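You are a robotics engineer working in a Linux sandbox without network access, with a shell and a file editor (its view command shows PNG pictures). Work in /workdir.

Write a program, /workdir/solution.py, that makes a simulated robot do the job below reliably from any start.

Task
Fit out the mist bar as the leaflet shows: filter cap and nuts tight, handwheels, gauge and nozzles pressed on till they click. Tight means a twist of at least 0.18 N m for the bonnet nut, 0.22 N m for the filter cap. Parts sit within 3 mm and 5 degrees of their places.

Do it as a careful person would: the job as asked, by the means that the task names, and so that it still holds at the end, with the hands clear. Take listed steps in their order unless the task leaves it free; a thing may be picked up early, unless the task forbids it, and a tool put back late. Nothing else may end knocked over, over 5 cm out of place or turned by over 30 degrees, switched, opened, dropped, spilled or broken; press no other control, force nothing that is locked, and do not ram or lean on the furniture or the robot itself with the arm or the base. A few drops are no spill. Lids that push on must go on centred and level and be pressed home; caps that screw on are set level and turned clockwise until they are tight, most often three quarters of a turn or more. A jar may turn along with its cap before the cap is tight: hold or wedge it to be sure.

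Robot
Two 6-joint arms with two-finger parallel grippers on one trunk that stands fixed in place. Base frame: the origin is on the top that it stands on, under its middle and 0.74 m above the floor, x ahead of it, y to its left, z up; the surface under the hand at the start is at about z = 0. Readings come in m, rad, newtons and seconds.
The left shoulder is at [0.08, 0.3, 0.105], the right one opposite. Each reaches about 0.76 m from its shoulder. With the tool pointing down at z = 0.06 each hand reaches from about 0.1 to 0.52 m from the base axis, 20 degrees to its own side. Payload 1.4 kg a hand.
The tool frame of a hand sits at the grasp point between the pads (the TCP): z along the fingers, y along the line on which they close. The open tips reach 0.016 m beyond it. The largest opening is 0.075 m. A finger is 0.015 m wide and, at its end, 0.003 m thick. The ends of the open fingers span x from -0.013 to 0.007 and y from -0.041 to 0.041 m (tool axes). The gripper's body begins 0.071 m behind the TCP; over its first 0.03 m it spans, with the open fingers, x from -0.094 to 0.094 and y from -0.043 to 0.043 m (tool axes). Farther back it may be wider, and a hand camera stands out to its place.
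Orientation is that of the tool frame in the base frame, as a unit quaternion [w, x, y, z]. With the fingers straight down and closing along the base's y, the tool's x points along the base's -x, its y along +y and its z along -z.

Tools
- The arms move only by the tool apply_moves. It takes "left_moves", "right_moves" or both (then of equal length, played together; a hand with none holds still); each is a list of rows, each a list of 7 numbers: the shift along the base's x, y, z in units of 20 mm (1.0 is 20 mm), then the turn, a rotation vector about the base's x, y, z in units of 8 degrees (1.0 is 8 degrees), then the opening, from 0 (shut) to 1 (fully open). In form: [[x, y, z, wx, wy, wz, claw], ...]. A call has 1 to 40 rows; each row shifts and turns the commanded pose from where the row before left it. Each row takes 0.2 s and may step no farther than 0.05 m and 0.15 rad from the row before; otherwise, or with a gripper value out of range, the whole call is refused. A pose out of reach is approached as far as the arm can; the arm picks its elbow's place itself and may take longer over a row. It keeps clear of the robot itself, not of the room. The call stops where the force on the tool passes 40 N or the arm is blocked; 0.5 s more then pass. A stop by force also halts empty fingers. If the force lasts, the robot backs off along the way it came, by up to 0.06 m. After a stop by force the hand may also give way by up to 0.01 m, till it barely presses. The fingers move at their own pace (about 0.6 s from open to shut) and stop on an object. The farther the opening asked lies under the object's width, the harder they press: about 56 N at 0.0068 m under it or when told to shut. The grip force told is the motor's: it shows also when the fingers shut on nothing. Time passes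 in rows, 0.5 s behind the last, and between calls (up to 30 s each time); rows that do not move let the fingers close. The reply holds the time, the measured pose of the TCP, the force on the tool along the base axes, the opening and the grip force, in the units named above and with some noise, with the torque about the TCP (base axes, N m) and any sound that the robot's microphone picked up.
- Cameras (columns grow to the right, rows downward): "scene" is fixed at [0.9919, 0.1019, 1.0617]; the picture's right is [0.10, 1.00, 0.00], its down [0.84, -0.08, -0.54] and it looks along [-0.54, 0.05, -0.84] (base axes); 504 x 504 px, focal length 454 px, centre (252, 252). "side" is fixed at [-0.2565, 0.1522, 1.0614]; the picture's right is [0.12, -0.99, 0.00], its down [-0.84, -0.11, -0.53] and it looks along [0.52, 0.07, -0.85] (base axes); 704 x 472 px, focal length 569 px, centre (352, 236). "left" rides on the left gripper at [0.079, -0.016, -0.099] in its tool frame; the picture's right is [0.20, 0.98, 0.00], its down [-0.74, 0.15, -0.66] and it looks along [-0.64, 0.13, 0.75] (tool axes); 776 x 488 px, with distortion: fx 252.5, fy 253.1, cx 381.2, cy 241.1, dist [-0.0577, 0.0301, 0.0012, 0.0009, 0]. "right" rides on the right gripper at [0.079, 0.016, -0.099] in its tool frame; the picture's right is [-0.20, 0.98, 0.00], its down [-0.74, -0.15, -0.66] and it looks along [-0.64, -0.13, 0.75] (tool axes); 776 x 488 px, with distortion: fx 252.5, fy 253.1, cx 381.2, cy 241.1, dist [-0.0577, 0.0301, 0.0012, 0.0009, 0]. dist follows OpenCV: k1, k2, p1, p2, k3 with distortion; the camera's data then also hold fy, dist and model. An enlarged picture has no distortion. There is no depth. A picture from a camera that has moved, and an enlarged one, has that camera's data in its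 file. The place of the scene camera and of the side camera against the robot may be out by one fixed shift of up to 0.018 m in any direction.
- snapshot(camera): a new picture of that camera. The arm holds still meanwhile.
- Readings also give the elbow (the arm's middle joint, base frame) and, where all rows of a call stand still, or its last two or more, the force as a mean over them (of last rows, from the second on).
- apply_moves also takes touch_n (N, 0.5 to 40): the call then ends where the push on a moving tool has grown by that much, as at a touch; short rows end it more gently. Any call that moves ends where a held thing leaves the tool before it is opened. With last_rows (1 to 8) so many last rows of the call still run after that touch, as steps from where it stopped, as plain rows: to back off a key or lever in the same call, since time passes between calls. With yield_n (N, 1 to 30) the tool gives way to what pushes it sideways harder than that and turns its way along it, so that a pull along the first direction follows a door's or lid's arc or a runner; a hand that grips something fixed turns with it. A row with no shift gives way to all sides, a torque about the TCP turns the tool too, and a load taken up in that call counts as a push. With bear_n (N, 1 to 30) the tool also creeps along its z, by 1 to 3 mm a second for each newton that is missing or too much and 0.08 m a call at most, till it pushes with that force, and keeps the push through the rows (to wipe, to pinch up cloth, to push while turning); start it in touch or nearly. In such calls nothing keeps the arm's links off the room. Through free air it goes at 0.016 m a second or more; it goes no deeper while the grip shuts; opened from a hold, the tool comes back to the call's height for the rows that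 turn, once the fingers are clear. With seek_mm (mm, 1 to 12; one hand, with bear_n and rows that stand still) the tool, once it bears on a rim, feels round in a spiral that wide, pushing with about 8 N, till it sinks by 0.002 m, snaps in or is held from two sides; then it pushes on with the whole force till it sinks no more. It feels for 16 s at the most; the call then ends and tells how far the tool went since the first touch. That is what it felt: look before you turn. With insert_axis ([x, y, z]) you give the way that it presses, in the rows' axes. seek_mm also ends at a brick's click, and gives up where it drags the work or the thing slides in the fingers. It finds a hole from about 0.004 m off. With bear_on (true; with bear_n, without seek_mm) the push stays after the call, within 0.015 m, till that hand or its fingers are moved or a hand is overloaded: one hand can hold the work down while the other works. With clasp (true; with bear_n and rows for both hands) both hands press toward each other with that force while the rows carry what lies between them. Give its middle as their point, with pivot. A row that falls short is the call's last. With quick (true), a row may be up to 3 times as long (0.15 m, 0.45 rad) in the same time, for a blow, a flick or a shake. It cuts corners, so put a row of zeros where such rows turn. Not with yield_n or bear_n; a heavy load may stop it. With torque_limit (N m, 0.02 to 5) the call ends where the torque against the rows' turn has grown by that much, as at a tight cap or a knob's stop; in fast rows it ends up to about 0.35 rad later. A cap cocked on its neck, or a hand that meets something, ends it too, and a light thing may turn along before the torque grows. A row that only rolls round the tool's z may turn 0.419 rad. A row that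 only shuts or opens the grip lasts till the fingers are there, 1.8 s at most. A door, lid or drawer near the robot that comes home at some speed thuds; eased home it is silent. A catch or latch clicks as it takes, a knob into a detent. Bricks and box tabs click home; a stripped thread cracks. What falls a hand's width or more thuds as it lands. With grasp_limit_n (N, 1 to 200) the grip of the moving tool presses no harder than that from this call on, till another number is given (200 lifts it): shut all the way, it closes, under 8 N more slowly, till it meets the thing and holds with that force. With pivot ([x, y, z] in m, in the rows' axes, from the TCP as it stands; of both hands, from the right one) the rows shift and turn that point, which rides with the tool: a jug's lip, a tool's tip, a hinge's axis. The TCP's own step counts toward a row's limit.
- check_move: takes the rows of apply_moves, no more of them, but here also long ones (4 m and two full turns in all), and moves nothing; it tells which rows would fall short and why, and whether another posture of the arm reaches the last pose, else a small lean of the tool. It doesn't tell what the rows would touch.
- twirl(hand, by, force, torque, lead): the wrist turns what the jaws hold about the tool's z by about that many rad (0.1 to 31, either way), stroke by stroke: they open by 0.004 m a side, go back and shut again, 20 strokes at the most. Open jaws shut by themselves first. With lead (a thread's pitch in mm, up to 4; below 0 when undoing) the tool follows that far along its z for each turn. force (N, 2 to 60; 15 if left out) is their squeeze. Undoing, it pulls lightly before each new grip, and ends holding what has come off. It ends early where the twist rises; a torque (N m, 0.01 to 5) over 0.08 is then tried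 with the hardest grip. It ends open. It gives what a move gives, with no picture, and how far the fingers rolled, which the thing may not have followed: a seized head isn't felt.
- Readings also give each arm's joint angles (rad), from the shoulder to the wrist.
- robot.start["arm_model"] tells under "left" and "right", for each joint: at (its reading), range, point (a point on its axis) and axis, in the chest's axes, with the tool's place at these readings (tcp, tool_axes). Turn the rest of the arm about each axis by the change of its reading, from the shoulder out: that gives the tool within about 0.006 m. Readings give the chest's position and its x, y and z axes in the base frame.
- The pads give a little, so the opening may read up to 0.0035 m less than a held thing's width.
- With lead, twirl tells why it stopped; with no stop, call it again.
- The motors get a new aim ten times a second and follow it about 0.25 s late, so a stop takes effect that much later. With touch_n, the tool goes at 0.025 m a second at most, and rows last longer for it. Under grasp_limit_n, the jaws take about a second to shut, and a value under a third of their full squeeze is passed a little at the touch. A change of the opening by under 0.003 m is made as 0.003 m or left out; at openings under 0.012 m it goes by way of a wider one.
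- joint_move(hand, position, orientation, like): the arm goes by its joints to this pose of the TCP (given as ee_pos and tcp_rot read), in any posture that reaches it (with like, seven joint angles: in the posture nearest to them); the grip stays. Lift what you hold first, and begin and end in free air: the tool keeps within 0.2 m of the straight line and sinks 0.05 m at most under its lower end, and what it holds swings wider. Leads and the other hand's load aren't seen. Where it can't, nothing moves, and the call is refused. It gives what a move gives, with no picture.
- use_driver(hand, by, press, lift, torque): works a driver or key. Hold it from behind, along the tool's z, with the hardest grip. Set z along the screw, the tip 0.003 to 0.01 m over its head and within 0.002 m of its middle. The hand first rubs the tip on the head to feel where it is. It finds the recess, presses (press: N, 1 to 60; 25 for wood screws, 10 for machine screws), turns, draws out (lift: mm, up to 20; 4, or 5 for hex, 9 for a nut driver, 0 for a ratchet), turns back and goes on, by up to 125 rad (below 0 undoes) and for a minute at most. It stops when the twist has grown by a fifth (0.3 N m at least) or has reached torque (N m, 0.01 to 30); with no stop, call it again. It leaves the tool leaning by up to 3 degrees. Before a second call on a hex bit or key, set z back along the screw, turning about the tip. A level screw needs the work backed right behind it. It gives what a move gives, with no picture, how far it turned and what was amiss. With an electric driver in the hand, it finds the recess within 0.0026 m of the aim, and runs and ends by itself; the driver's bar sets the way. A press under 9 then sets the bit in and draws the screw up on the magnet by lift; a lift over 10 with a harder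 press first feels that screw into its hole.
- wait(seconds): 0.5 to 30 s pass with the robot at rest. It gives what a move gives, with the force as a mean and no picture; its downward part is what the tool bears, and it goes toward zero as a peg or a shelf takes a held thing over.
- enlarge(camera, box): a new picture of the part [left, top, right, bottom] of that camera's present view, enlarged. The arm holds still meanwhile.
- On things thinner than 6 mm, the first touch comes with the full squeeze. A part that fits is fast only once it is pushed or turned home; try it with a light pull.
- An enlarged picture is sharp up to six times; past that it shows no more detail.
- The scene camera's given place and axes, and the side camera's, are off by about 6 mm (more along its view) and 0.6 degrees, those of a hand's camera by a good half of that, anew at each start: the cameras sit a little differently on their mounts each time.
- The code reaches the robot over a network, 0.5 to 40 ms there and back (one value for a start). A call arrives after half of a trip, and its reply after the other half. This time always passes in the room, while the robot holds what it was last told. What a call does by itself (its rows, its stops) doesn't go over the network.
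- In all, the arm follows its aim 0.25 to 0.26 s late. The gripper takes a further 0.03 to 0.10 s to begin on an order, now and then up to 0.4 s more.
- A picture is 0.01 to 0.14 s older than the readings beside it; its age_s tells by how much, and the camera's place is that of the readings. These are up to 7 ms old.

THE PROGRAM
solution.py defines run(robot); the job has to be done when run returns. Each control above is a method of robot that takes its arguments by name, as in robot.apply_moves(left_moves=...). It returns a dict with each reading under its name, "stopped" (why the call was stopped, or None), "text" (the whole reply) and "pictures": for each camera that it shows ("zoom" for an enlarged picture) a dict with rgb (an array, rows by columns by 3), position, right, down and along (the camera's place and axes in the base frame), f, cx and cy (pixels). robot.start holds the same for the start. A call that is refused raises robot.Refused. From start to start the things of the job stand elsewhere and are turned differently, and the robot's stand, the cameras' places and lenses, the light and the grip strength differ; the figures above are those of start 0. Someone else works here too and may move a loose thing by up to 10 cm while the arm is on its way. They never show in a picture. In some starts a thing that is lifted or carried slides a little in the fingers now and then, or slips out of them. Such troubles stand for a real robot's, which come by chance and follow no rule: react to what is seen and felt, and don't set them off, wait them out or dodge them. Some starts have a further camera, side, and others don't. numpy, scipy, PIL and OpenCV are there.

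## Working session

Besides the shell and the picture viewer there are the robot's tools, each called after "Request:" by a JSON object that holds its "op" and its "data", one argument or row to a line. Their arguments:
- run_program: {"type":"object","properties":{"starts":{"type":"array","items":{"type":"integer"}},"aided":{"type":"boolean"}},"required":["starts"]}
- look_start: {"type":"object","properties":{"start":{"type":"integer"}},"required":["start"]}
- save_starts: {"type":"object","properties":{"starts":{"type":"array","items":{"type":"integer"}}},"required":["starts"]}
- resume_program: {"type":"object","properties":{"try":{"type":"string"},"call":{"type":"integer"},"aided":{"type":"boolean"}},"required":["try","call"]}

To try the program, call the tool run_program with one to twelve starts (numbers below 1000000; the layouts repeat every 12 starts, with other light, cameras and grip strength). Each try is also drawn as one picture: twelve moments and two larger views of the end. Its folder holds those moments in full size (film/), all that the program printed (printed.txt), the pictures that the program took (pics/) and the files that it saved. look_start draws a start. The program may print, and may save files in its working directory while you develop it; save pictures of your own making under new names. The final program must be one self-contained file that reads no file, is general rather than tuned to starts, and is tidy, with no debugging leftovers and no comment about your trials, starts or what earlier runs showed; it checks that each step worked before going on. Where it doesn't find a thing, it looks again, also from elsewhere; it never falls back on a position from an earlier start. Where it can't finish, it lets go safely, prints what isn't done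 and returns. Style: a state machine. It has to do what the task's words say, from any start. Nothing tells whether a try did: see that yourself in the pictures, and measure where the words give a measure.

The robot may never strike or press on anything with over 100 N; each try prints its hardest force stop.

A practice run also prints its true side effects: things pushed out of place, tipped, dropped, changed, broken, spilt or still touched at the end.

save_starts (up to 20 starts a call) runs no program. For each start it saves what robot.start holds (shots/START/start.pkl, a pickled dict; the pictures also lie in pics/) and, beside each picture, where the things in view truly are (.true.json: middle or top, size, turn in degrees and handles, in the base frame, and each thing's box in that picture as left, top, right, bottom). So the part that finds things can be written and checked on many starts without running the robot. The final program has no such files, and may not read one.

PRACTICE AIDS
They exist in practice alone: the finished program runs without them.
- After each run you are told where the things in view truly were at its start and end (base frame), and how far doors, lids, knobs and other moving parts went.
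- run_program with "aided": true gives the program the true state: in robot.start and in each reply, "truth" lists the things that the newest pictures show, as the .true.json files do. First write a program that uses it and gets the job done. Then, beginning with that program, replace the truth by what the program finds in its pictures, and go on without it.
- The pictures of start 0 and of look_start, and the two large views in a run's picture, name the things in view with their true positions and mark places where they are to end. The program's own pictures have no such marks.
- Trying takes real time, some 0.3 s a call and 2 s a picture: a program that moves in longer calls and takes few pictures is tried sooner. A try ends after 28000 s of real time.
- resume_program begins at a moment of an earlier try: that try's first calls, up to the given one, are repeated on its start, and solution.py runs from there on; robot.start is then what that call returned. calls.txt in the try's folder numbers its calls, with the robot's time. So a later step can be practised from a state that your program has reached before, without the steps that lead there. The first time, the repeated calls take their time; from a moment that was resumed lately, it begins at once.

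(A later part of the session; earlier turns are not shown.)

```bash
cd /workdir; cat src/l_job.py
```

```text
# ---------------------------------------------------------------- the job

SQUEEZE = {SCREEN: 25, RING: 25}
FIRMEST = {"lay": 12, "screw": 4, "press": 32}
PITCH, STROKE, FREE_TURN, TIGHT = 2 * MM, 30 * DEG, 990 * DEG, 0.38


class Job:
    """The state machine. Each state does one thing, checks it, and returns the state to go on with."""

    def __init__(self, robot):
        self.robot, self.scene = robot, Scene(robot)
        self.survey, self.chance = Survey(self.scene), np.random.default_rng(2)
        self.todo, self.undone, self.tries = [list(step) for step in STEPS], [], collections.Counter()
        self.move, self.seat, self.tool, self.unchecked = None, None, None, []
        self.slip, self.placed, self.felt = np.eye(4), False, False
        self.level, self.turned, self.ahead, self.sweep, self.twists = 0.0, 0.0, 0.0, 0.0, []

    def run(self):
        state = self.look_round
        while state:
            try:
                state = state()
            except self.robot.Refused:
                state = self.choose if self.may("refusal", 4) else self.finish if state != self.finish else None

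    def may(self, what, most, within=None):
        """Counts a try at something for the present seat, or within one move, and tells whether it is still allowed."""
        self.tries[within or self.seat, what] += 1
        return self.tries[within or self.seat, what] <= most

    # ------------------------------------------------------------ what to do next

    def look_round(self):
        if not (self.survey.find_bar() and self.survey.calibrate()):
            return self.look_round if self.may("survey", 1) else self.finish
        for count in range(12):
            if count >= 4 and self.survey.complete():
                break
            self.survey.look_further()
        note('known', count, [(k.name, len(self.scene.all_of(k))) for k in FIXTURES + PARTS if len(self.scene.all_of(k)) != k.count])  #D
        self.scene.floor, self.unchecked = 0, [thing for thing in self.scene.loose if thing.kind in PARTS]
        return self.choose

    def choose(self):
        scene = self.scene
        if any(arm.held for arm in scene.arms):
            return self.set_aside
        if self.unchecked:
            return self.rescue
        self.todo = [step for step in self.todo if step]
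        if not self.todo:
            return self.finish
        self.seat = max(self.todo[0], key=lambda seat: min(norm((scene.bar @ seat.pose)[:3, 3] - shoulder(side)) for side in SIDES))
        self.move = plan_move(scene, self.seat, self.chance) or plan_clearing(scene, self.seat.kind, self.chance)
        if self.move is None:
            note('no move for', self.seat.kind.name, [t.middle * 1e3 for t in scene.all_of(self.seat.kind)])  #D
            return self.search
        m = self.move  #D
        note('MOVE', m.thing.kind.name, m.thing.middle * 1e3, m.arm.side, 'tilt', m.pick.grasps.tilt[m.grasp] / DEG, 'h', m.pick.grasps.pinch[m.grasp] * 1e3, 'skew', m.pick.skew / DEG, 'cost', m.cost, 'seat' if m.seat else 'table', (m.seat or m.put).pose[:3, 3] * 1e3)  #D
        return self.approach if self.may("move", 12) else self.give_up

    def rescue(self):
        """Before anything is fitted, moves a part away from where it would later be hemmed in."""
        thing = self.unchecked[-1]
        self.move = plan_rescue(self.scene, thing, self.chance) if thing in self.scene.loose and self.may("rescue", 6, thing) else None
        if self.move:
            m = self.move  #D
            note('MOVE', m.thing.kind.name, m.thing.middle * 1e3, m.arm.side, 'tilt', m.pick.grasps.tilt[m.grasp] / DEG, 'skew', m.pick.skew / DEG, 'cost', m.cost, 'RESCUE', m.put.pose[:3, 3] * 1e3)  #D
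            return self.approach
        self.unchecked.pop()
        return self.choose

    def search(self):
        """Looks for a part that is missing, or more closely at those for which there is no grasp."""
        scene, kind = self.scene, self.seat.kind
        if not self.may("search", 16):
            return self.give_up
        count, known = self.tries[self.seat, "search"], scene.all_of(kind)
        if count > 3:
            scene.astray.add(kind)
        if count % 6 == 0:
            scene.unseen = np.maximum(scene.unseen, 0.6)
        self.survey.look_further(np.array([known[count // 2 % len(known)].middle]) if known and count % 2 else None)
        return self.choose

    def give_up(self):
        """Leaves out the present seat, and what would have to go on top of it."""
        left = [seat for step in self.todo for seat in step if norm(seat.pose[:2, 3] - self.seat.pose[:2, 3]) < MM]
        note('GIVE UP', [seat.kind.name for seat in left])  #D
        self.undone += left
        self.todo = [[seat for seat in step if seat not in left] for step in self.todo]
        return self.choose

    def finish(self):
        if self.move and self.move.arm.held:
            self.leave()
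        for arm in self.scene.arms:
            self.park(arm)
        left = self.undone + [seat for step in self.todo for seat in step]
        print("Not done: " + ", ".join(seat.kind.name for seat in left) if left else "All parts are fitted.")

    def park(self, arm):
        return np.abs(arm.joints - PARKED).max() < 0.15 or Room(self.scene, arm).travel(PARKED)

    def hover(self, arm, tool, then=None):
        """Takes the tool to a pose by a free way, if it may then go straight on to another."""
        joints, inside = arm.solve(tool)
        onward = [] if then is None else [(arm.line_to(then, tool), SLOW)]
        return inside > 0 and Room(self.scene, arm).travel(joints, onward, rest=3)

    # ------------------------------------------------------------ picking up

    def approach(self):
        move = self.move
        arm, self.tool = move.arm, move.pick.tool(move.grasp)
        self.park(self.scene.other(arm))
        arm.anchor()
        if Room(self.scene, arm).clear(arm.joints[None], hand_balls(arm.side, move.pick.opening))[0][0] > 4 * MM or self.park(arm):
            arm.grip(move.pick.opening)
        if self.hover(arm, arm.raised(self.tool, RISE), self.tool):
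            return self.aim
        note('NO WAY')  #D
        arm.failures.append((self.tool, 8))
        self.tries[self.seat, "move"] -= 0.75
        return self.choose

    def aim(self):
        """Measures the part and its neighbours from above it, and checks that the grasp is still a good one."""
        scene, move = self.scene, self.move
        arm, thing, planned = move.arm, move.thing, move.pick.tool(move.grasp)
        for count in range(4):
            view = scene.look(arm, thing.middle, 0.075)
            scene.see_bar(view)
            found = scene.find_again(view, thing)
            shot(view, 'pick', [thing])  #D
            if not found:
                arm.failures.append((planned, 2))
                return self.look_back
            if count == 0:
                scene.notice(view, sure=thing)
            wanted = levelled(thing.pose) @ inverse(move.pick.pose) @ planned
            note('seen', (wanted - planned)[:3, 3] * 1e3, 'slip', (view.slip @ wanted - wanted)[:3, 3] * 1e3, 'arm off', step_between(arm.raised(view.slip @ wanted, RISE), arm.pose) * 1e3)  #D
            if norm(step_between(planned, wanted) * [1, 1, 1, 0.2, 0.2, 0.2]) > 0.03 or not move.pick.allows(scene, thing, wanted, move.grasp):
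                return self.choose
            self.slip, wanted = view.slip, view.slip @ wanted
            self.tool, off = arm.unswung(wanted, (0, 0, 0.009)), norm((arm.raised(wanted, RISE) - arm.pose)[:2, 3])
            if off < 6 * MM and (self.tool is not wanted or count == 3):
                if Room(scene, arm).permits((arm.line_to(self.tool), SLOW)):
                    return self.reach_ring if thing.kind is RING else self.reach
                break
            if not (self.hover(arm, arm.raised(wanted, RISE)) if off > 0.01 else arm.go(arm.raised(wanted, RISE), rest=3)):
                break
        arm.failures.append((planned, 8))
        return self.choose

    def look_back(self):
        """Looks round for a part that isn't where it was."""
        scene, arm, thing = self.scene, self.move.arm, self.move.thing
        note('NOT THERE')  #D
        thing.blur, thing.sightings, thing.absences = 0.01, 0, thing.absences + 1
        scene.notice(scene.look(arm))
        if thing in scene.loose and thing.absences > 2:
            scene.loose.remove(thing)
        scene.miss(thing.middle)
        self.survey.look_further(np.array([thing.middle]))
        return self.choose

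    def reach(self):
        """Brings the open fingers down round the part, the last bit by feel."""
        move = self.move
        arm, lying = move.arm, move.thing.lying
        goal = carry(self.tool, TIP) - 1.5 * MM * UP * (lying or move.pick.grasps.endwise)
        if arm.solve(self.tool)[0][2] < STRETCHED and not lying:
            there = arm.creep(TIP, goal)
        else:
            above, near = arm.raised(self.tool, 0.8 * RISE), arm.raised(self.tool, arm.doubt_in_height(self.tool))
            arm.follow((arm.line_to(above), 0.012), (arm.line_to(near, above), 0.008))
            note('near', (carry(arm.pose, TIP) - goal) * 1e3, 'for', (near - self.tool)[2, 3] * 1e3)  #D
            arm.nudge(TIP, goal, 1.2 * MM)
            arm.dip(TIP, carry(arm.pose, TIP)[2] - goal[2])
            there = carry(arm.pose, TIP)[2] < carry(self.tool, TIP)[2] + 7.5 * MM
        note('down', (carry(arm.pose, TIP) - goal) * 1e3, step_between(self.tool, arm.pose)[3:] / DEG)  #D
        shot(self.scene.look(arm, move.thing.middle, 0.05, slip=self.slip), 'down', [move.thing]) if move.pick.grasps.endwise else 0  #D
        return self.grasp if there else self.missed

    def reach_ring(self):
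        """Brings one fingertip down inside the ring and one outside it, till they stand on what it lies on."""
        scene, move = self.scene, self.move
        arm, ring = move.arm, move.thing
        for aside in np.array([0.6, -0.4, 1.6]) * MM:
            arm.go(arm.raised(self.tool, 0.019 if move.pick.skew else 0.0095), 0.01, rest=3)
            before, view = carry(self.slip, ring.middle), scene.look(arm, ring.middle, 0.045, slip=self.slip)
            scene.find_again(view, ring)
            self.slip, middle = view.slip, carry(view.slip, ring.middle)
            self.tool = shifted(self.tool, middle - before)
            out = unit((carry(self.tool, CORNER) - middle) * [1, 1, 0])
            ground = carry(self.tool, CORNER) + aside * out
            arm.nudge(CORNER, ground + 4.5 * MM * UP, 0.4 * MM)
            arm.dip(CORNER, carry(arm.pose, CORNER)[2] - ground[2] + 3 * MM)
            note('ring tip', (carry(arm.pose, CORNER) - ground) @ np.c_[out, np.cross(UP, out), UP] * 1e3, 'moved', (middle - before) * 1e3)  #D
            shot(scene.look(arm, ring.middle, 0.045, slip=self.slip), 'tip', [ring])  #D
            if carry(arm.pose, CORNER)[2] < ground[2] + 3.3 * MM:
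                return self.grasp
        return self.missed

    def grasp(self):
        """Shuts the fingers, lifts the part and checks that it has come along."""
        scene, move = self.scene, self.move
        arm, thing, grasps, tool = move.arm, move.thing, move.pick.grasps, move.arm.pose
        arm.grip(0, grasp_limit_n=SQUEEZE.get(thing.kind, 55))
        width = grasps.width[move.grasp]
        note('gap', arm.gap * 1e3, 'width', width * 1e3, 'force', arm.reply[arm.side + '_grasp_force'], step_between(tool, arm.pose) * 1e3)  #D
        if not -min(4 * MM, 0.4 * width) < arm.gap + 1.2 * MM - width < min(4 * MM, 0.4 * width) + 0.025 * abs(move.pick.skew):
            return self.missed
        planned, pinch = grasps.in_tool[move.grasp], grasps.pinch[move.grasp] * UP
        seen = planned if move.pick.skew else inverse(tool) @ self.slip @ levelled(thing.pose)
        place = carry(seen, pinch) * [1, 0, 1] + carry(planned, pinch) * [0, 1, 0]
        swing = turn_onto(unit(planned[:3, 2] * [1, 0, 1]), unit(seen[:3, 2] * [1, 0, 1]))
        thing.in_tool = frame(swing @ planned[:3, :3], place) @ frame(None, -pinch)
        thing.planned, thing.width, arm.held = planned, min(arm.gap, width), thing
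        scene.loose.remove(thing)
        arm.go(arm.raised(arm.pose, RISE), 0.012, free=False)
        if self.sight() or self.holds():
            return self.bring
        arm.held = None
        scene.loose.append(thing)
        return self.missed

    def holds(self):
        arm = self.move.arm
        return arm.gap > min(0.6 * arm.held.width, 6 * MM)

    def missed(self):
        move = self.move
        note('MISSED')  #D
        move.arm.failures.append((self.tool, 3))
        move.arm.grip(move.pick.opening)
        move.arm.go(move.arm.raised(move.arm.pose, max((self.tool - move.arm.pose)[2, 3] + RISE, 0)), 0.012, free=False)
        found = self.scene.find_again(self.scene.look(move.arm, move.thing.middle, 0.075, slip=self.slip), move.thing)
        if not found:
            self.scene.astray.add(move.thing.kind)
        return self.choose if found else self.look_back

    def lost(self):
        """Looks for a part that has left the fingers."""
        scene, arm, thing = self.scene, self.move.arm, self.move.thing
        note('LOST', arm.gap * 1e3)  #D
        places = np.array([thing.middle, arm.pose[:3, 3]]) * [1, 1, 0]
        arm.held = None
        arm.follow(free=False, rest=0)
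        scene.astray.add(thing.kind)
        for place in np.linspace(*places, 4):
            scene.miss(place, 0.16)
        self.survey.look_further(places[1:])
        self.survey.look_further()
        return self.choose

    # ------------------------------------------------------------ carrying

    def goal(self):
        """The pose in which the held part is to end, as the arm's own readings have it."""
        move = self.move
        return shifted(self.slip @ self.scene.bar @ move.seat.pose, move.parallax) if move.seat else move.put.pose

    def foot(self):
        """Where the held part's foot is against its goal, and how its axis leans."""
        part = inverse(self.goal()) @ self.move.arm.pose @ self.move.thing.in_tool
        return np.r_[part[:3, 3], part[:2, 2]]

    def tool_for(self, height, like=None):
        """The pose of the tool, near another, that holds the part in line over its goal with its foot so much higher."""
        goal, in_tool = shifted(self.goal(), height * UP), self.move.thing.in_tool
        part = (self.move.arm.pose if like is None else like) @ in_tool
        return frame(turn_onto(part[:3, 2], goal[:3, 2]) @ part[:3, :3], goal[:3, 3]) @ inverse(in_tool)

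    def sight(self, seat=None):
        """Measures the held part, and the post of a seat, in one picture. Tells whether the part is there."""
        scene, move = self.scene, self.move
        points = carry(move.arm.pose @ move.thing.in_tool, move.thing.kind.skin.points)
        if seat:
            points = np.r_[points, [carry(self.goal(), (min(seat.entry - 0.035, 0.03) - seat.home) * UP)]]
< truncated lines 285-358 >
...arm), arm.line_to(shifted(arm.pose, -arm.pose[2, 3] * UP))
        free = np.minimum(np.minimum(*room.clear(path, room.tool_balls())), arm.inside(path)) > 0
        arm.follow((np.r_[[arm.joints], path[np.cumprod(free) > 0]], SLOW), free=False)
        thing.pose, self.slip = arm.pose @ thing.in_tool, np.eye(4)
        on_neck = thing.kind is RING and self.move.seat and norm(self.foot()[:2]) < 0.02
        self.let_go()
        return self.inspect_ring if on_neck else self.loosen

    def put_down(self):
        """Sets the part on the table."""
        scene, move = self.scene, self.move
        arm, thing = move.arm, move.thing
        self.sight()
        if not self.holds():
            return self.lost
        if self.slid():
            return self.rethink
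        arm.go(self.tool_for(2 * MM + arm.doubt_in_height(self.tool_for(0))), 0.006, rest=3)
        arm.dip(thing.in_tool[:3, 3], (arm.pose @ thing.in_tool - self.goal())[2, 3] + 9 * MM)
        note('put down', (arm.pose @ thing.in_tool - self.goal())[:3, 3] * 1e3)  #D
        thing.pose = shifted(levelled(move.put.pose), (arm.pose @ thing.in_tool - self.goal())[:3, 3] * [1, 1, 0])
        thing.blur, thing.level = 3 * MM, thing.middle[2]
        scene.loose.append(thing)
        self.let_go()
        if scene.find_again(scene.look(arm, thing.middle, 0.075), thing):
            return self.choose
        scene.astray.add(thing.kind)
        return self.look_back

    def let_go(self):
        arm = self.move.arm
        arm.follow(free=False, rest=0)
        arm.grip(max(self.move.put.opening, 0.011))
        arm.held = None
        arm.go(shifted(arm.pose, self.move.put.rise * UP), 0.012, free=False)

    # ------------------------------------------------------------ fitting

    def align(self):
        """Brings the part's foot over the mouth of its seat."""
        move = self.move
        arm, seat, mouth = move.arm, move.seat, move.seat.entry - move.seat.home
        for _ in range(6):
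            seen = self.sight(seat)
            if not self.holds():
                return self.lost
            if self.slid():
                return self.rethink
            if not seen and not self.may("part unseen", 2, move):
                return self.baulk
            foot = self.foot()
            off, lean, height = norm(foot[:2]), norm(foot[3:]), foot[2] - mouth
            if seen and off < 3.5 * MM and lean < 2 * DEG and 2 * MM < height < 9 * MM:
                break
            level = mouth + 5 * MM if off < 3.5 * MM or seat.over == seat.entry else max(foot[2], mouth + 5 * MM)
            arm.go(arm.unswung(self.tool_for(level), move.thing.in_tool[:3, 3]), 0.008, rest=3)
        else:
            if not self.may("out of line", 1, move) or off > 6 * MM:
                return self.baulk
        if not self.placed and self.may("seat unseen", 4):
            return self.baulk
        return self.lay_ring if seat.kind is RING else self.enter

    def enter(self):
        """Aims the foot finely and lowers it into the mouth."""
        move = self.move
        arm, seat, foot = move.arm, move.seat, move.thing.in_tool[:3, 3]
        mouth, misses = seat.entry - seat.home, self.tries[move, "miss"]
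        aside = 1.5 * MM * (misses > 1) * rot_z(2.4 * misses)[0]
        arm.nudge(foot, carry(self.goal(), (mouth - MM) * UP + aside), 0.5 * MM)
        note('nudged', self.foot() * 1e3)  #D
        arm.dip(foot, self.foot()[2] - mouth + 5.5 * MM)
        note('dipped', self.foot() * 1e3, 'depth', (mouth - self.foot()[2]) * 1e3)  #D
        if self.foot()[2] > mouth - 2.6 * MM:
            arm.go(shifted(arm.pose, -2.5 * MM * UP), 0.004, free=False, push=pushing(carry(arm.pose, foot), 4))
            note('pushed', self.foot() * 1e3, 'depth', (mouth - self.foot()[2]) * 1e3)  #D
        return self.push_home if self.foot()[2] < mouth - 2.6 * MM and norm(self.foot()[:2]) < 5 * MM else self.back_off

    def back_off(self):
        """Lifts a part that has missed the mouth. As its foot stood on the rim, what it seemed to be higher or lower
        than that tells by how much the camera misjudges its distance."""
        move = self.move
        arm, seat, mouth = move.arm, move.seat, move.seat.entry - move.seat.home
        if self.sight(seat) and abs(self.foot()[2] - mouth) < 4.5 * MM:
            line = unit(carry(arm.pose, move.thing.in_tool[:3, 3]) - (arm.pose @ arm.camera_in_tool())[:3, 3])
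            move.parallax += line * (self.foot()[2] - mouth + 0.5 * MM) / min(line[2], -0.6)
            note('parallax', move.parallax * 1e3, self.foot() * 1e3)  #D
        arm.go(shifted(arm.pose, (mouth + 7 * MM - self.foot()[2]) * UP), 0.006, free=False)
        return self.align if self.may("miss", 4, move) else self.baulk

    def lay_ring(self):
        """Hooks the ring's far side over the neck, draws it up against that and lets it slide down."""
        move = self.move
        arm, seat = move.arm, move.seat
        mouth, centre = seat.entry - seat.home, move.thing.in_tool[:3, 3]
        far = unit((carry(arm.pose, centre) - carry(arm.pose, CORNER)) * [1, 1, 0])
        level = self.tool_for(mouth + 9 * MM)
        pivot = carry(level, CORNER)
        arm.go(frame(rot_vec(np.cross(UP, far) * 7 * DEG), pivot + far * MM) @ shifted(level, -pivot), 0.008, rest=3)
        arm.nudge(centre, carry(self.goal(), mouth * UP) + far * MM, 0.4 * MM)
        note('ring over', self.foot() * 1e3, 'far', far @ self.goal()[:3, :3], truth_of(self))  #D
        arm.dip(CORNER, carry(arm.pose, CORNER)[2] - self.goal()[2, 3] - mouth + MM)
        note('ring down', self.foot() * 1e3, 'tip', (carry(arm.pose, CORNER)[2] - self.goal()[2, 3] - mouth) * 1e3)  #D
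        arm.nudge(centre, carry(self.goal(), self.foot()[2] * UP) - 1.5 * MM * far, 0.4 * MM)
        self.sight(seat)  #D
        self.let_go()
        return self.inspect_ring

    def inspect_ring(self):
        """Looks whether the ring has slid down the neck."""
        self.move.thing.pose = self.scene.bar @ self.move.seat.pose
        seen, part = self.see_let_go()
        if not seen or norm(part[:2, 3]) > 4 * MM:
            return self.loosen
        if part[2, 3] < 7 * MM and norm(part[:2, 2]) < 9 * DEG:
            return self.accept
        return self.press_ring if norm(part[:2, 2]) > 4 * DEG and self.may("press", 3, self.move) else self.loosen

    def press_ring(self):
        """With a fingertip, presses the side of a cocked ring that has stayed on the rim down past it."""
        scene, move = self.scene, self.move
        arm, ring, station = move.arm, move.thing, seat_station(Room(scene, move.arm), move.seat)
        high = unit(-ring.pose[:3, 2] * [1, 1, 0])
        along = ((station.tools @ np.r_[CORNER, 1])[..., :3] - station.pose[:3, 3]) @ high / RING_MIDDLE
        costs = station.costs + 40 * np.abs(1 - along)
        tool = shifted(station.tools[np.unravel_index(np.argmin(costs), costs.shape)], MM * high)
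        arm.grip(0, grasp_limit_n=10)
        if not np.isfinite(costs).any() or not self.hover(arm, shifted(self.slip @ tool, 0.025 * UP)):
            return self.loosen
        self.see_let_go()
        arm.go(shifted(self.slip @ tool, 9 * MM * UP), 0.008, rest=3)
        goal = carry(self.slip @ tool, CORNER) - 0.01 * UP
        arm.nudge(CORNER, goal + 0.01 * UP, 0.5 * MM)
        arm.dip(CORNER, carry(arm.pose, CORNER)[2] - goal[2])
        note('ring pressed', (carry(arm.pose, CORNER) - goal) * 1e3)  #D
        if carry(arm.pose, CORNER)[2] > goal[2] + 3 * MM:
            arm.go(shifted(arm.pose, -4 * MM * UP), 0.004, free=False, push=pushing(goal, 4))
            note('ring pressed', (carry(arm.pose, CORNER) - goal) * 1e3)  #D
            arm.follow(free=False, rest=0)
        arm.go(shifted(self.slip @ tool, 0.03 * UP), 0.012, free=False)
        return self.inspect_ring

    def push_home(self):
        """Takes the part down its seat, and pushes harder while it sticks."""
        arm, seat, force = self.move.arm, self.move.seat, 0
        self.slip = shifted(self.slip, self.goal()[:3, :2] @ self.foot()[:2])
        arm.heard = ""
        for _ in range(30):
            height = self.foot()[2]
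            step = 3 * MM if force else np.clip(height - 2 * MM, 4 * MM, 0.012)
            played = arm.go(self.tool_for(height - step), 0.005, free=False, push=pushing(self.goal()[:3, 3], force))
            note('F', force, self.foot() * 1e3, arm.exerted()[:3], arm.heard)  #D
            force += 4 * (height - self.foot()[2] < 0.4 * step)
            astray = not played or self.foot()[2] < -0.01 or norm(self.foot()[:2]) > 7 * MM
            if "snap" in arm.heard or astray or force > FIRMEST[seat.fixing]:
                break
        self.felt = "snap" in arm.heard or seat.fixing != "press" and not astray and self.foot()[2] < (2 if seat.fixing == "lay" else 10) * MM
        if not self.felt:
            arm.follow(free=False)
            if self.sight(seat) and (norm(self.foot()[:2]) > 4 * MM or self.foot()[2] > seat.entry - seat.home - 2 * MM):
                return self.back_off
        return self.start_thread if seat.fixing == "screw" else self.release

    def start_thread(self):
        """Finds how far the hand can turn about the seat's axis."""
        self.level, self.turned, self.twists = self.foot()[2], 0.0, []
        room, axis = Room(self.scene, self.move.arm), frame(None, self.goal()[:3, 3])
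        tools = axis @ frames(turns(2, np.outer([-1, 1], SPINS[1:23])), np.zeros(3)) @ inverse(axis) @ self.tool_for(0)
        self.ahead, behind = SPINS[np.cumprod(tool_costs(room, tools, self.move.put.opening, self.level) < 9, 1).sum(1)]
        self.sweep = max(self.ahead + behind, 20 * DEG)
        note('thread', self.level * 1e3, 'ahead', self.ahead / DEG, 'sweep', self.sweep / DEG)  #D
        return self.screw

    def turn(self, angle, pace, **options):
        """Turns the tool clockwise about the seat's axis, at the height that the thread gives. Returns how far it went."""
        arm, axis, before = self.move.arm, frame(None, self.goal()[:3, 3]), self.move.arm.pose
        tool = self.tool_for(max(self.level - PITCH * self.turned / (2 * math.pi), 0))
        angles = np.linspace(0, -angle, 2 + int(abs(angle) / (2 * DEG)))
        arm.follow((solve_joints(arm.side, axis @ frames(turns(2, angles), np.zeros(3)) @ inverse(axis) @ tool)[0], pace), **options)
        went = angle - wrap(angle + step_between(before, arm.pose)[5])
        self.ahead -= went
        return went

    def twist(self, angle):
        """Turns the gripped part, and returns by how much the twist then exceeds that of the free thread."""
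        arm = self.move.arm
        went = self.turn(angle, 0.04, free=False, push=pushing(self.goal()[:3, 3], 3))
        self.turned += went
        self.twists.append(arm.wrench[5])
        note('twist', angle / DEG, 'went', went / DEG, 'sum', self.turned / DEG, self.foot() * 1e3, 'read', arm.wrench[5], arm.heard, truth_of(self))  #D
        return arm.wrench[5] - (np.median(self.twists[:-1]) if len(self.twists) > 3 else 0.05)

    def wind_back(self, angle):
        """Takes a new grip on the part, further back."""
        arm = self.move.arm
        arm.follow(free=False, rest=0)
        arm.grip(self.move.put.opening)
        self.turn(-min(angle, max(self.sweep - self.ahead, 0)), FAST)
        arm.grip(0, grasp_limit_n=55)

    def screw(self):
        """One short stroke, clockwise."""
        if self.ahead < 15 * DEG:
            self.wind_back(self.sweep)
        if not self.holds() or self.turned > 12 * math.pi or not self.may("stroke", 400):
            self.felt = False
            return self.release
        return self.tighten if self.twist(min(self.ahead, STROKE / 2 if self.turned > FREE_TURN else STROKE)) > 0.2 else self.screw

    def tighten(self):
        """Turns on with a fresh grip, in small steps, till the part is surely tight."""
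        self.wind_back(max(45 * DEG - self.ahead, 0))
        self.felt = self.holds() and any(self.twist(step * DEG) > TIGHT for step in (8, 9, 11, 14))
        return self.release if self.felt else self.screw

    def release(self):
        move = self.move
        move.thing.pose = shifted(self.scene.bar @ move.seat.pose, max(self.foot()[2], 0) * UP * (not self.felt))
        self.let_go()
        return self.inspect

    def see_let_go(self):
        """Measures the part that has been let go on its seat. Tells whether it is there, and its pose against its home."""
        scene, seat, thing = self.scene, self.move.seat, self.move.thing
        view = scene.look(self.move.arm, carry(self.goal(), [(0, 0, thing.kind.height), (0, 0, 0.02 - seat.home)]), 0.03, slip=self.slip)
        scene.loose.append(thing)
        if scene.see_seat(view, seat):
            self.slip = view.slip
        scene.loose.remove(thing)
        seen = scene.see_fitted(view, thing)
        part = inverse(scene.bar @ seat.pose) @ thing.pose
        note('INSPECT', thing.kind.name, 'felt', self.felt, 'seen', seen, part[:3, 3] * 1e3, part[:2, 2] / DEG, truth_of(self))  #D
        return seen, part

    def inspect(self):
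        """Looks whether the part sits at its home."""
        seat, (seen, part) = self.move.seat, self.see_let_go()
        in_line = norm(part[:2, 3]) < 4 * MM and norm(part[:2, 2]) < 9 * DEG
        self.felt |= seat.fixing == "lay" and seen and part[2, 3] < 1.5 * MM
        high = part[2, 3] > (8 if seat.kind is SCREEN else 3) * MM
        doubted = seen and (high or not in_line) and seat.fixing != "press" and self.may("doubt", 2)
        return self.accept if self.felt and not doubted else self.retake if in_line else self.loosen

    def accept(self):
        seat, thing = self.move.seat, self.move.thing
        note('FITTED', thing.kind.name)  #D
        thing.pose = seat.pose
        self.scene.fitted.append(thing)
        self.todo[0].remove(seat)
        return self.choose

    def retake(self):
        """Takes hold again of a part that stands on its seat but isn't home."""
        move = self.move
        arm, thing = move.arm, move.thing
        if not self.may("retake", 4):
            self.scene.loose.append(thing)
            return self.give_up
        thing.in_tool = thing.planned
        arm.go(self.tool_for(max(thing.pose[2, 3] - move.seat.home, 0)), 0.008, rest=3)
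        arm.grip(0, grasp_limit_n=SQUEEZE.get(thing.kind, 55))
        arm.held = thing
        return self.push_home if self.holds() else self.lost

    def loosen(self):
        """Counts a part that has missed its seat among the loose things again."""
        scene, thing = self.scene, self.move.thing
        note('LOOSEN')  #D
        thing.level = thing.middle[2]
        scene.loose.append(thing)
        scene.astray.add(thing.kind)
        return self.choose if scene.find_again(scene.look(self.move.arm, thing.middle, 0.075, slip=self.slip), thing) else self.look_back


def run(robot):
    Job(robot).run()
```

```bash
cd /workdir; sed -n 278,362p src/l_job.py
```

```text
    def sight(self, seat=None):
        """Measures the held part, and the post of a seat, in one picture. Tells whether the part is there."""
        scene, move = self.scene, self.move
        points = carry(move.arm.pose @ move.thing.in_tool, move.thing.kind.skin.points)
        if seat:
            points = np.r_[points, [carry(self.goal(), (min(seat.entry - 0.035, 0.03) - seat.home) * UP)]]
        view = scene.look(move.arm, points, 0.014, slip=self.slip)
        seen = self.holds() and scene.see_held(view, max(abs(move.pick.skew) / 2, (15 if move.thing.kind is RING else 2) * DEG))
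        if seat and scene.see_seat(view, seat):
            self.slip, self.placed = view.slip, True
        note('sight', self.foot() * 1e3 if seat else '', truth_of(self))  #D
        return seen

    def slid(self):
        """Tells whether the part sits so differently in the fingers that the way to put it has to be chosen anew."""
        thing = self.move.thing
        return norm(carry(thing.in_tool, thing.kind.middle) - carry(thing.planned, thing.kind.middle)) > 4 * MM or (
            angle_between(thing.in_tool[:3, 2], thing.planned[:3, 2]) > 6 * DEG)

    def bring(self):
        """Carries the part to above its goal."""
        scene, move = self.scene, self.move
        arm, seat = move.arm, move.seat
        if self.slid():
            return self.rethink
        self.slip, self.placed, move.parallax = np.eye(4), False, np.zeros(3)
        lift = (move.put.pose - self.goal())[2, 3] + move.put.rise - 3 * MM
        there = self.hover(arm, self.tool_for(lift, move.put.tool(move.grasp)))
        if not self.holds():
            return self.lost
        if not there:
            return self.baulk
        if not seat:
            return self.put_down
        view = scene.look(arm)
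        fit = scene.see_bar(view)
        self.slip = view.slip
        note('bar', fit and round(fit.match, 2), fit and round(fit.points), 'slip', (self.goal() - scene.bar @ seat.pose)[:3, 3] * 1e3)  #D
        return self.align

    def baulk(self):
        """Counts it against the way in which the hand stands at the goal that the part couldn't be put there."""
        note('BAULK')  #D
        self.move.arm.failures.append((self.move.put.tool(self.move.grasp), 5))
        return self.rethink

    def rethink(self):
        """Chooses anew how the hand is to stand at the goal, for the part as it now sits in the fingers."""
        move = self.move
        arm, seat, thing, room = move.arm, move.seat, move.thing, Room(self.scene, move.arm)
        bearable = move.put.best[move.grasp] + 8
        if seat and norm(self.foot()[:2]) < 0.03 and self.foot()[2] < seat.over - seat.home + 8 * MM:
            arm.go(shifted(arm.pose, (seat.over - seat.home + 0.012 - self.foot()[2]) * UP), 0.01, free=False)
        move.put = seat_station(room, seat) if seat else Station(room, thing.kind, move.put.pose, 0.01)
        move.grasp, thing.planned = 0, thing.in_tool
        note('rethink: cost', move.put.best[0], bearable)  #D
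        return self.bring if move.put.best[0] < bearable and self.may("rethink", 4, move) else self.set_aside

    def set_aside(self):
        """Chooses a place on the table for a held part that can't go to its goal."""
        scene, move = self.scene, self.move
        arm, thing = move.arm, move.thing
        note('SET ASIDE')  #D
        as_held = frame((arm.pose @ thing.in_tool)[:3, :3])
        as_held[2, 3] = MM - carry(as_held, thing.kind.skin.points)[:, 2].min()
        thing.pose = arm.pose @ thing.in_tool
        for rests in (thing.kind.rests, [as_held]) * self.may("set aside", 3, move):
            stations = [Station(Room(scene, arm), thing.kind, pose, 0.01) for pose, _ in free_places(scene, thing, rests, self.chance, 30)]
            if any(np.isfinite(station.best[0]) for station in stations):
                move.put = min(stations, key=lambda station: station.best[0])
                move.seat, move.grasp, thing.planned = None, 0, thing.in_tool
                self.tries[move, "rethink"] = 2
                return self.bring
        return self.leave

    def leave(self):
        """Lowers a part for which there is no good place down to whatever is under it, and lets it go."""
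        arm, thing = self.move.arm, self.move.thing
        note('LEAVE')  #D
        room, path = Room(self.scene, arm), arm.line_to(shifted(arm.pose, -arm.pose[2, 3] * UP))
        free = np.minimum(np.minimum(*room.clear(path, room.tool_balls())), arm.inside(path)) > 0
        arm.follow((np.r_[[arm.joints], path[np.cumprod(free) > 0]], SLOW), free=False)
        thing.pose, self.slip = arm.pose @ thing.in_tool, np.eye(4)
        on_neck = thing.kind is RING and self.move.seat and norm(self.foot()[:2]) < 0.02
```

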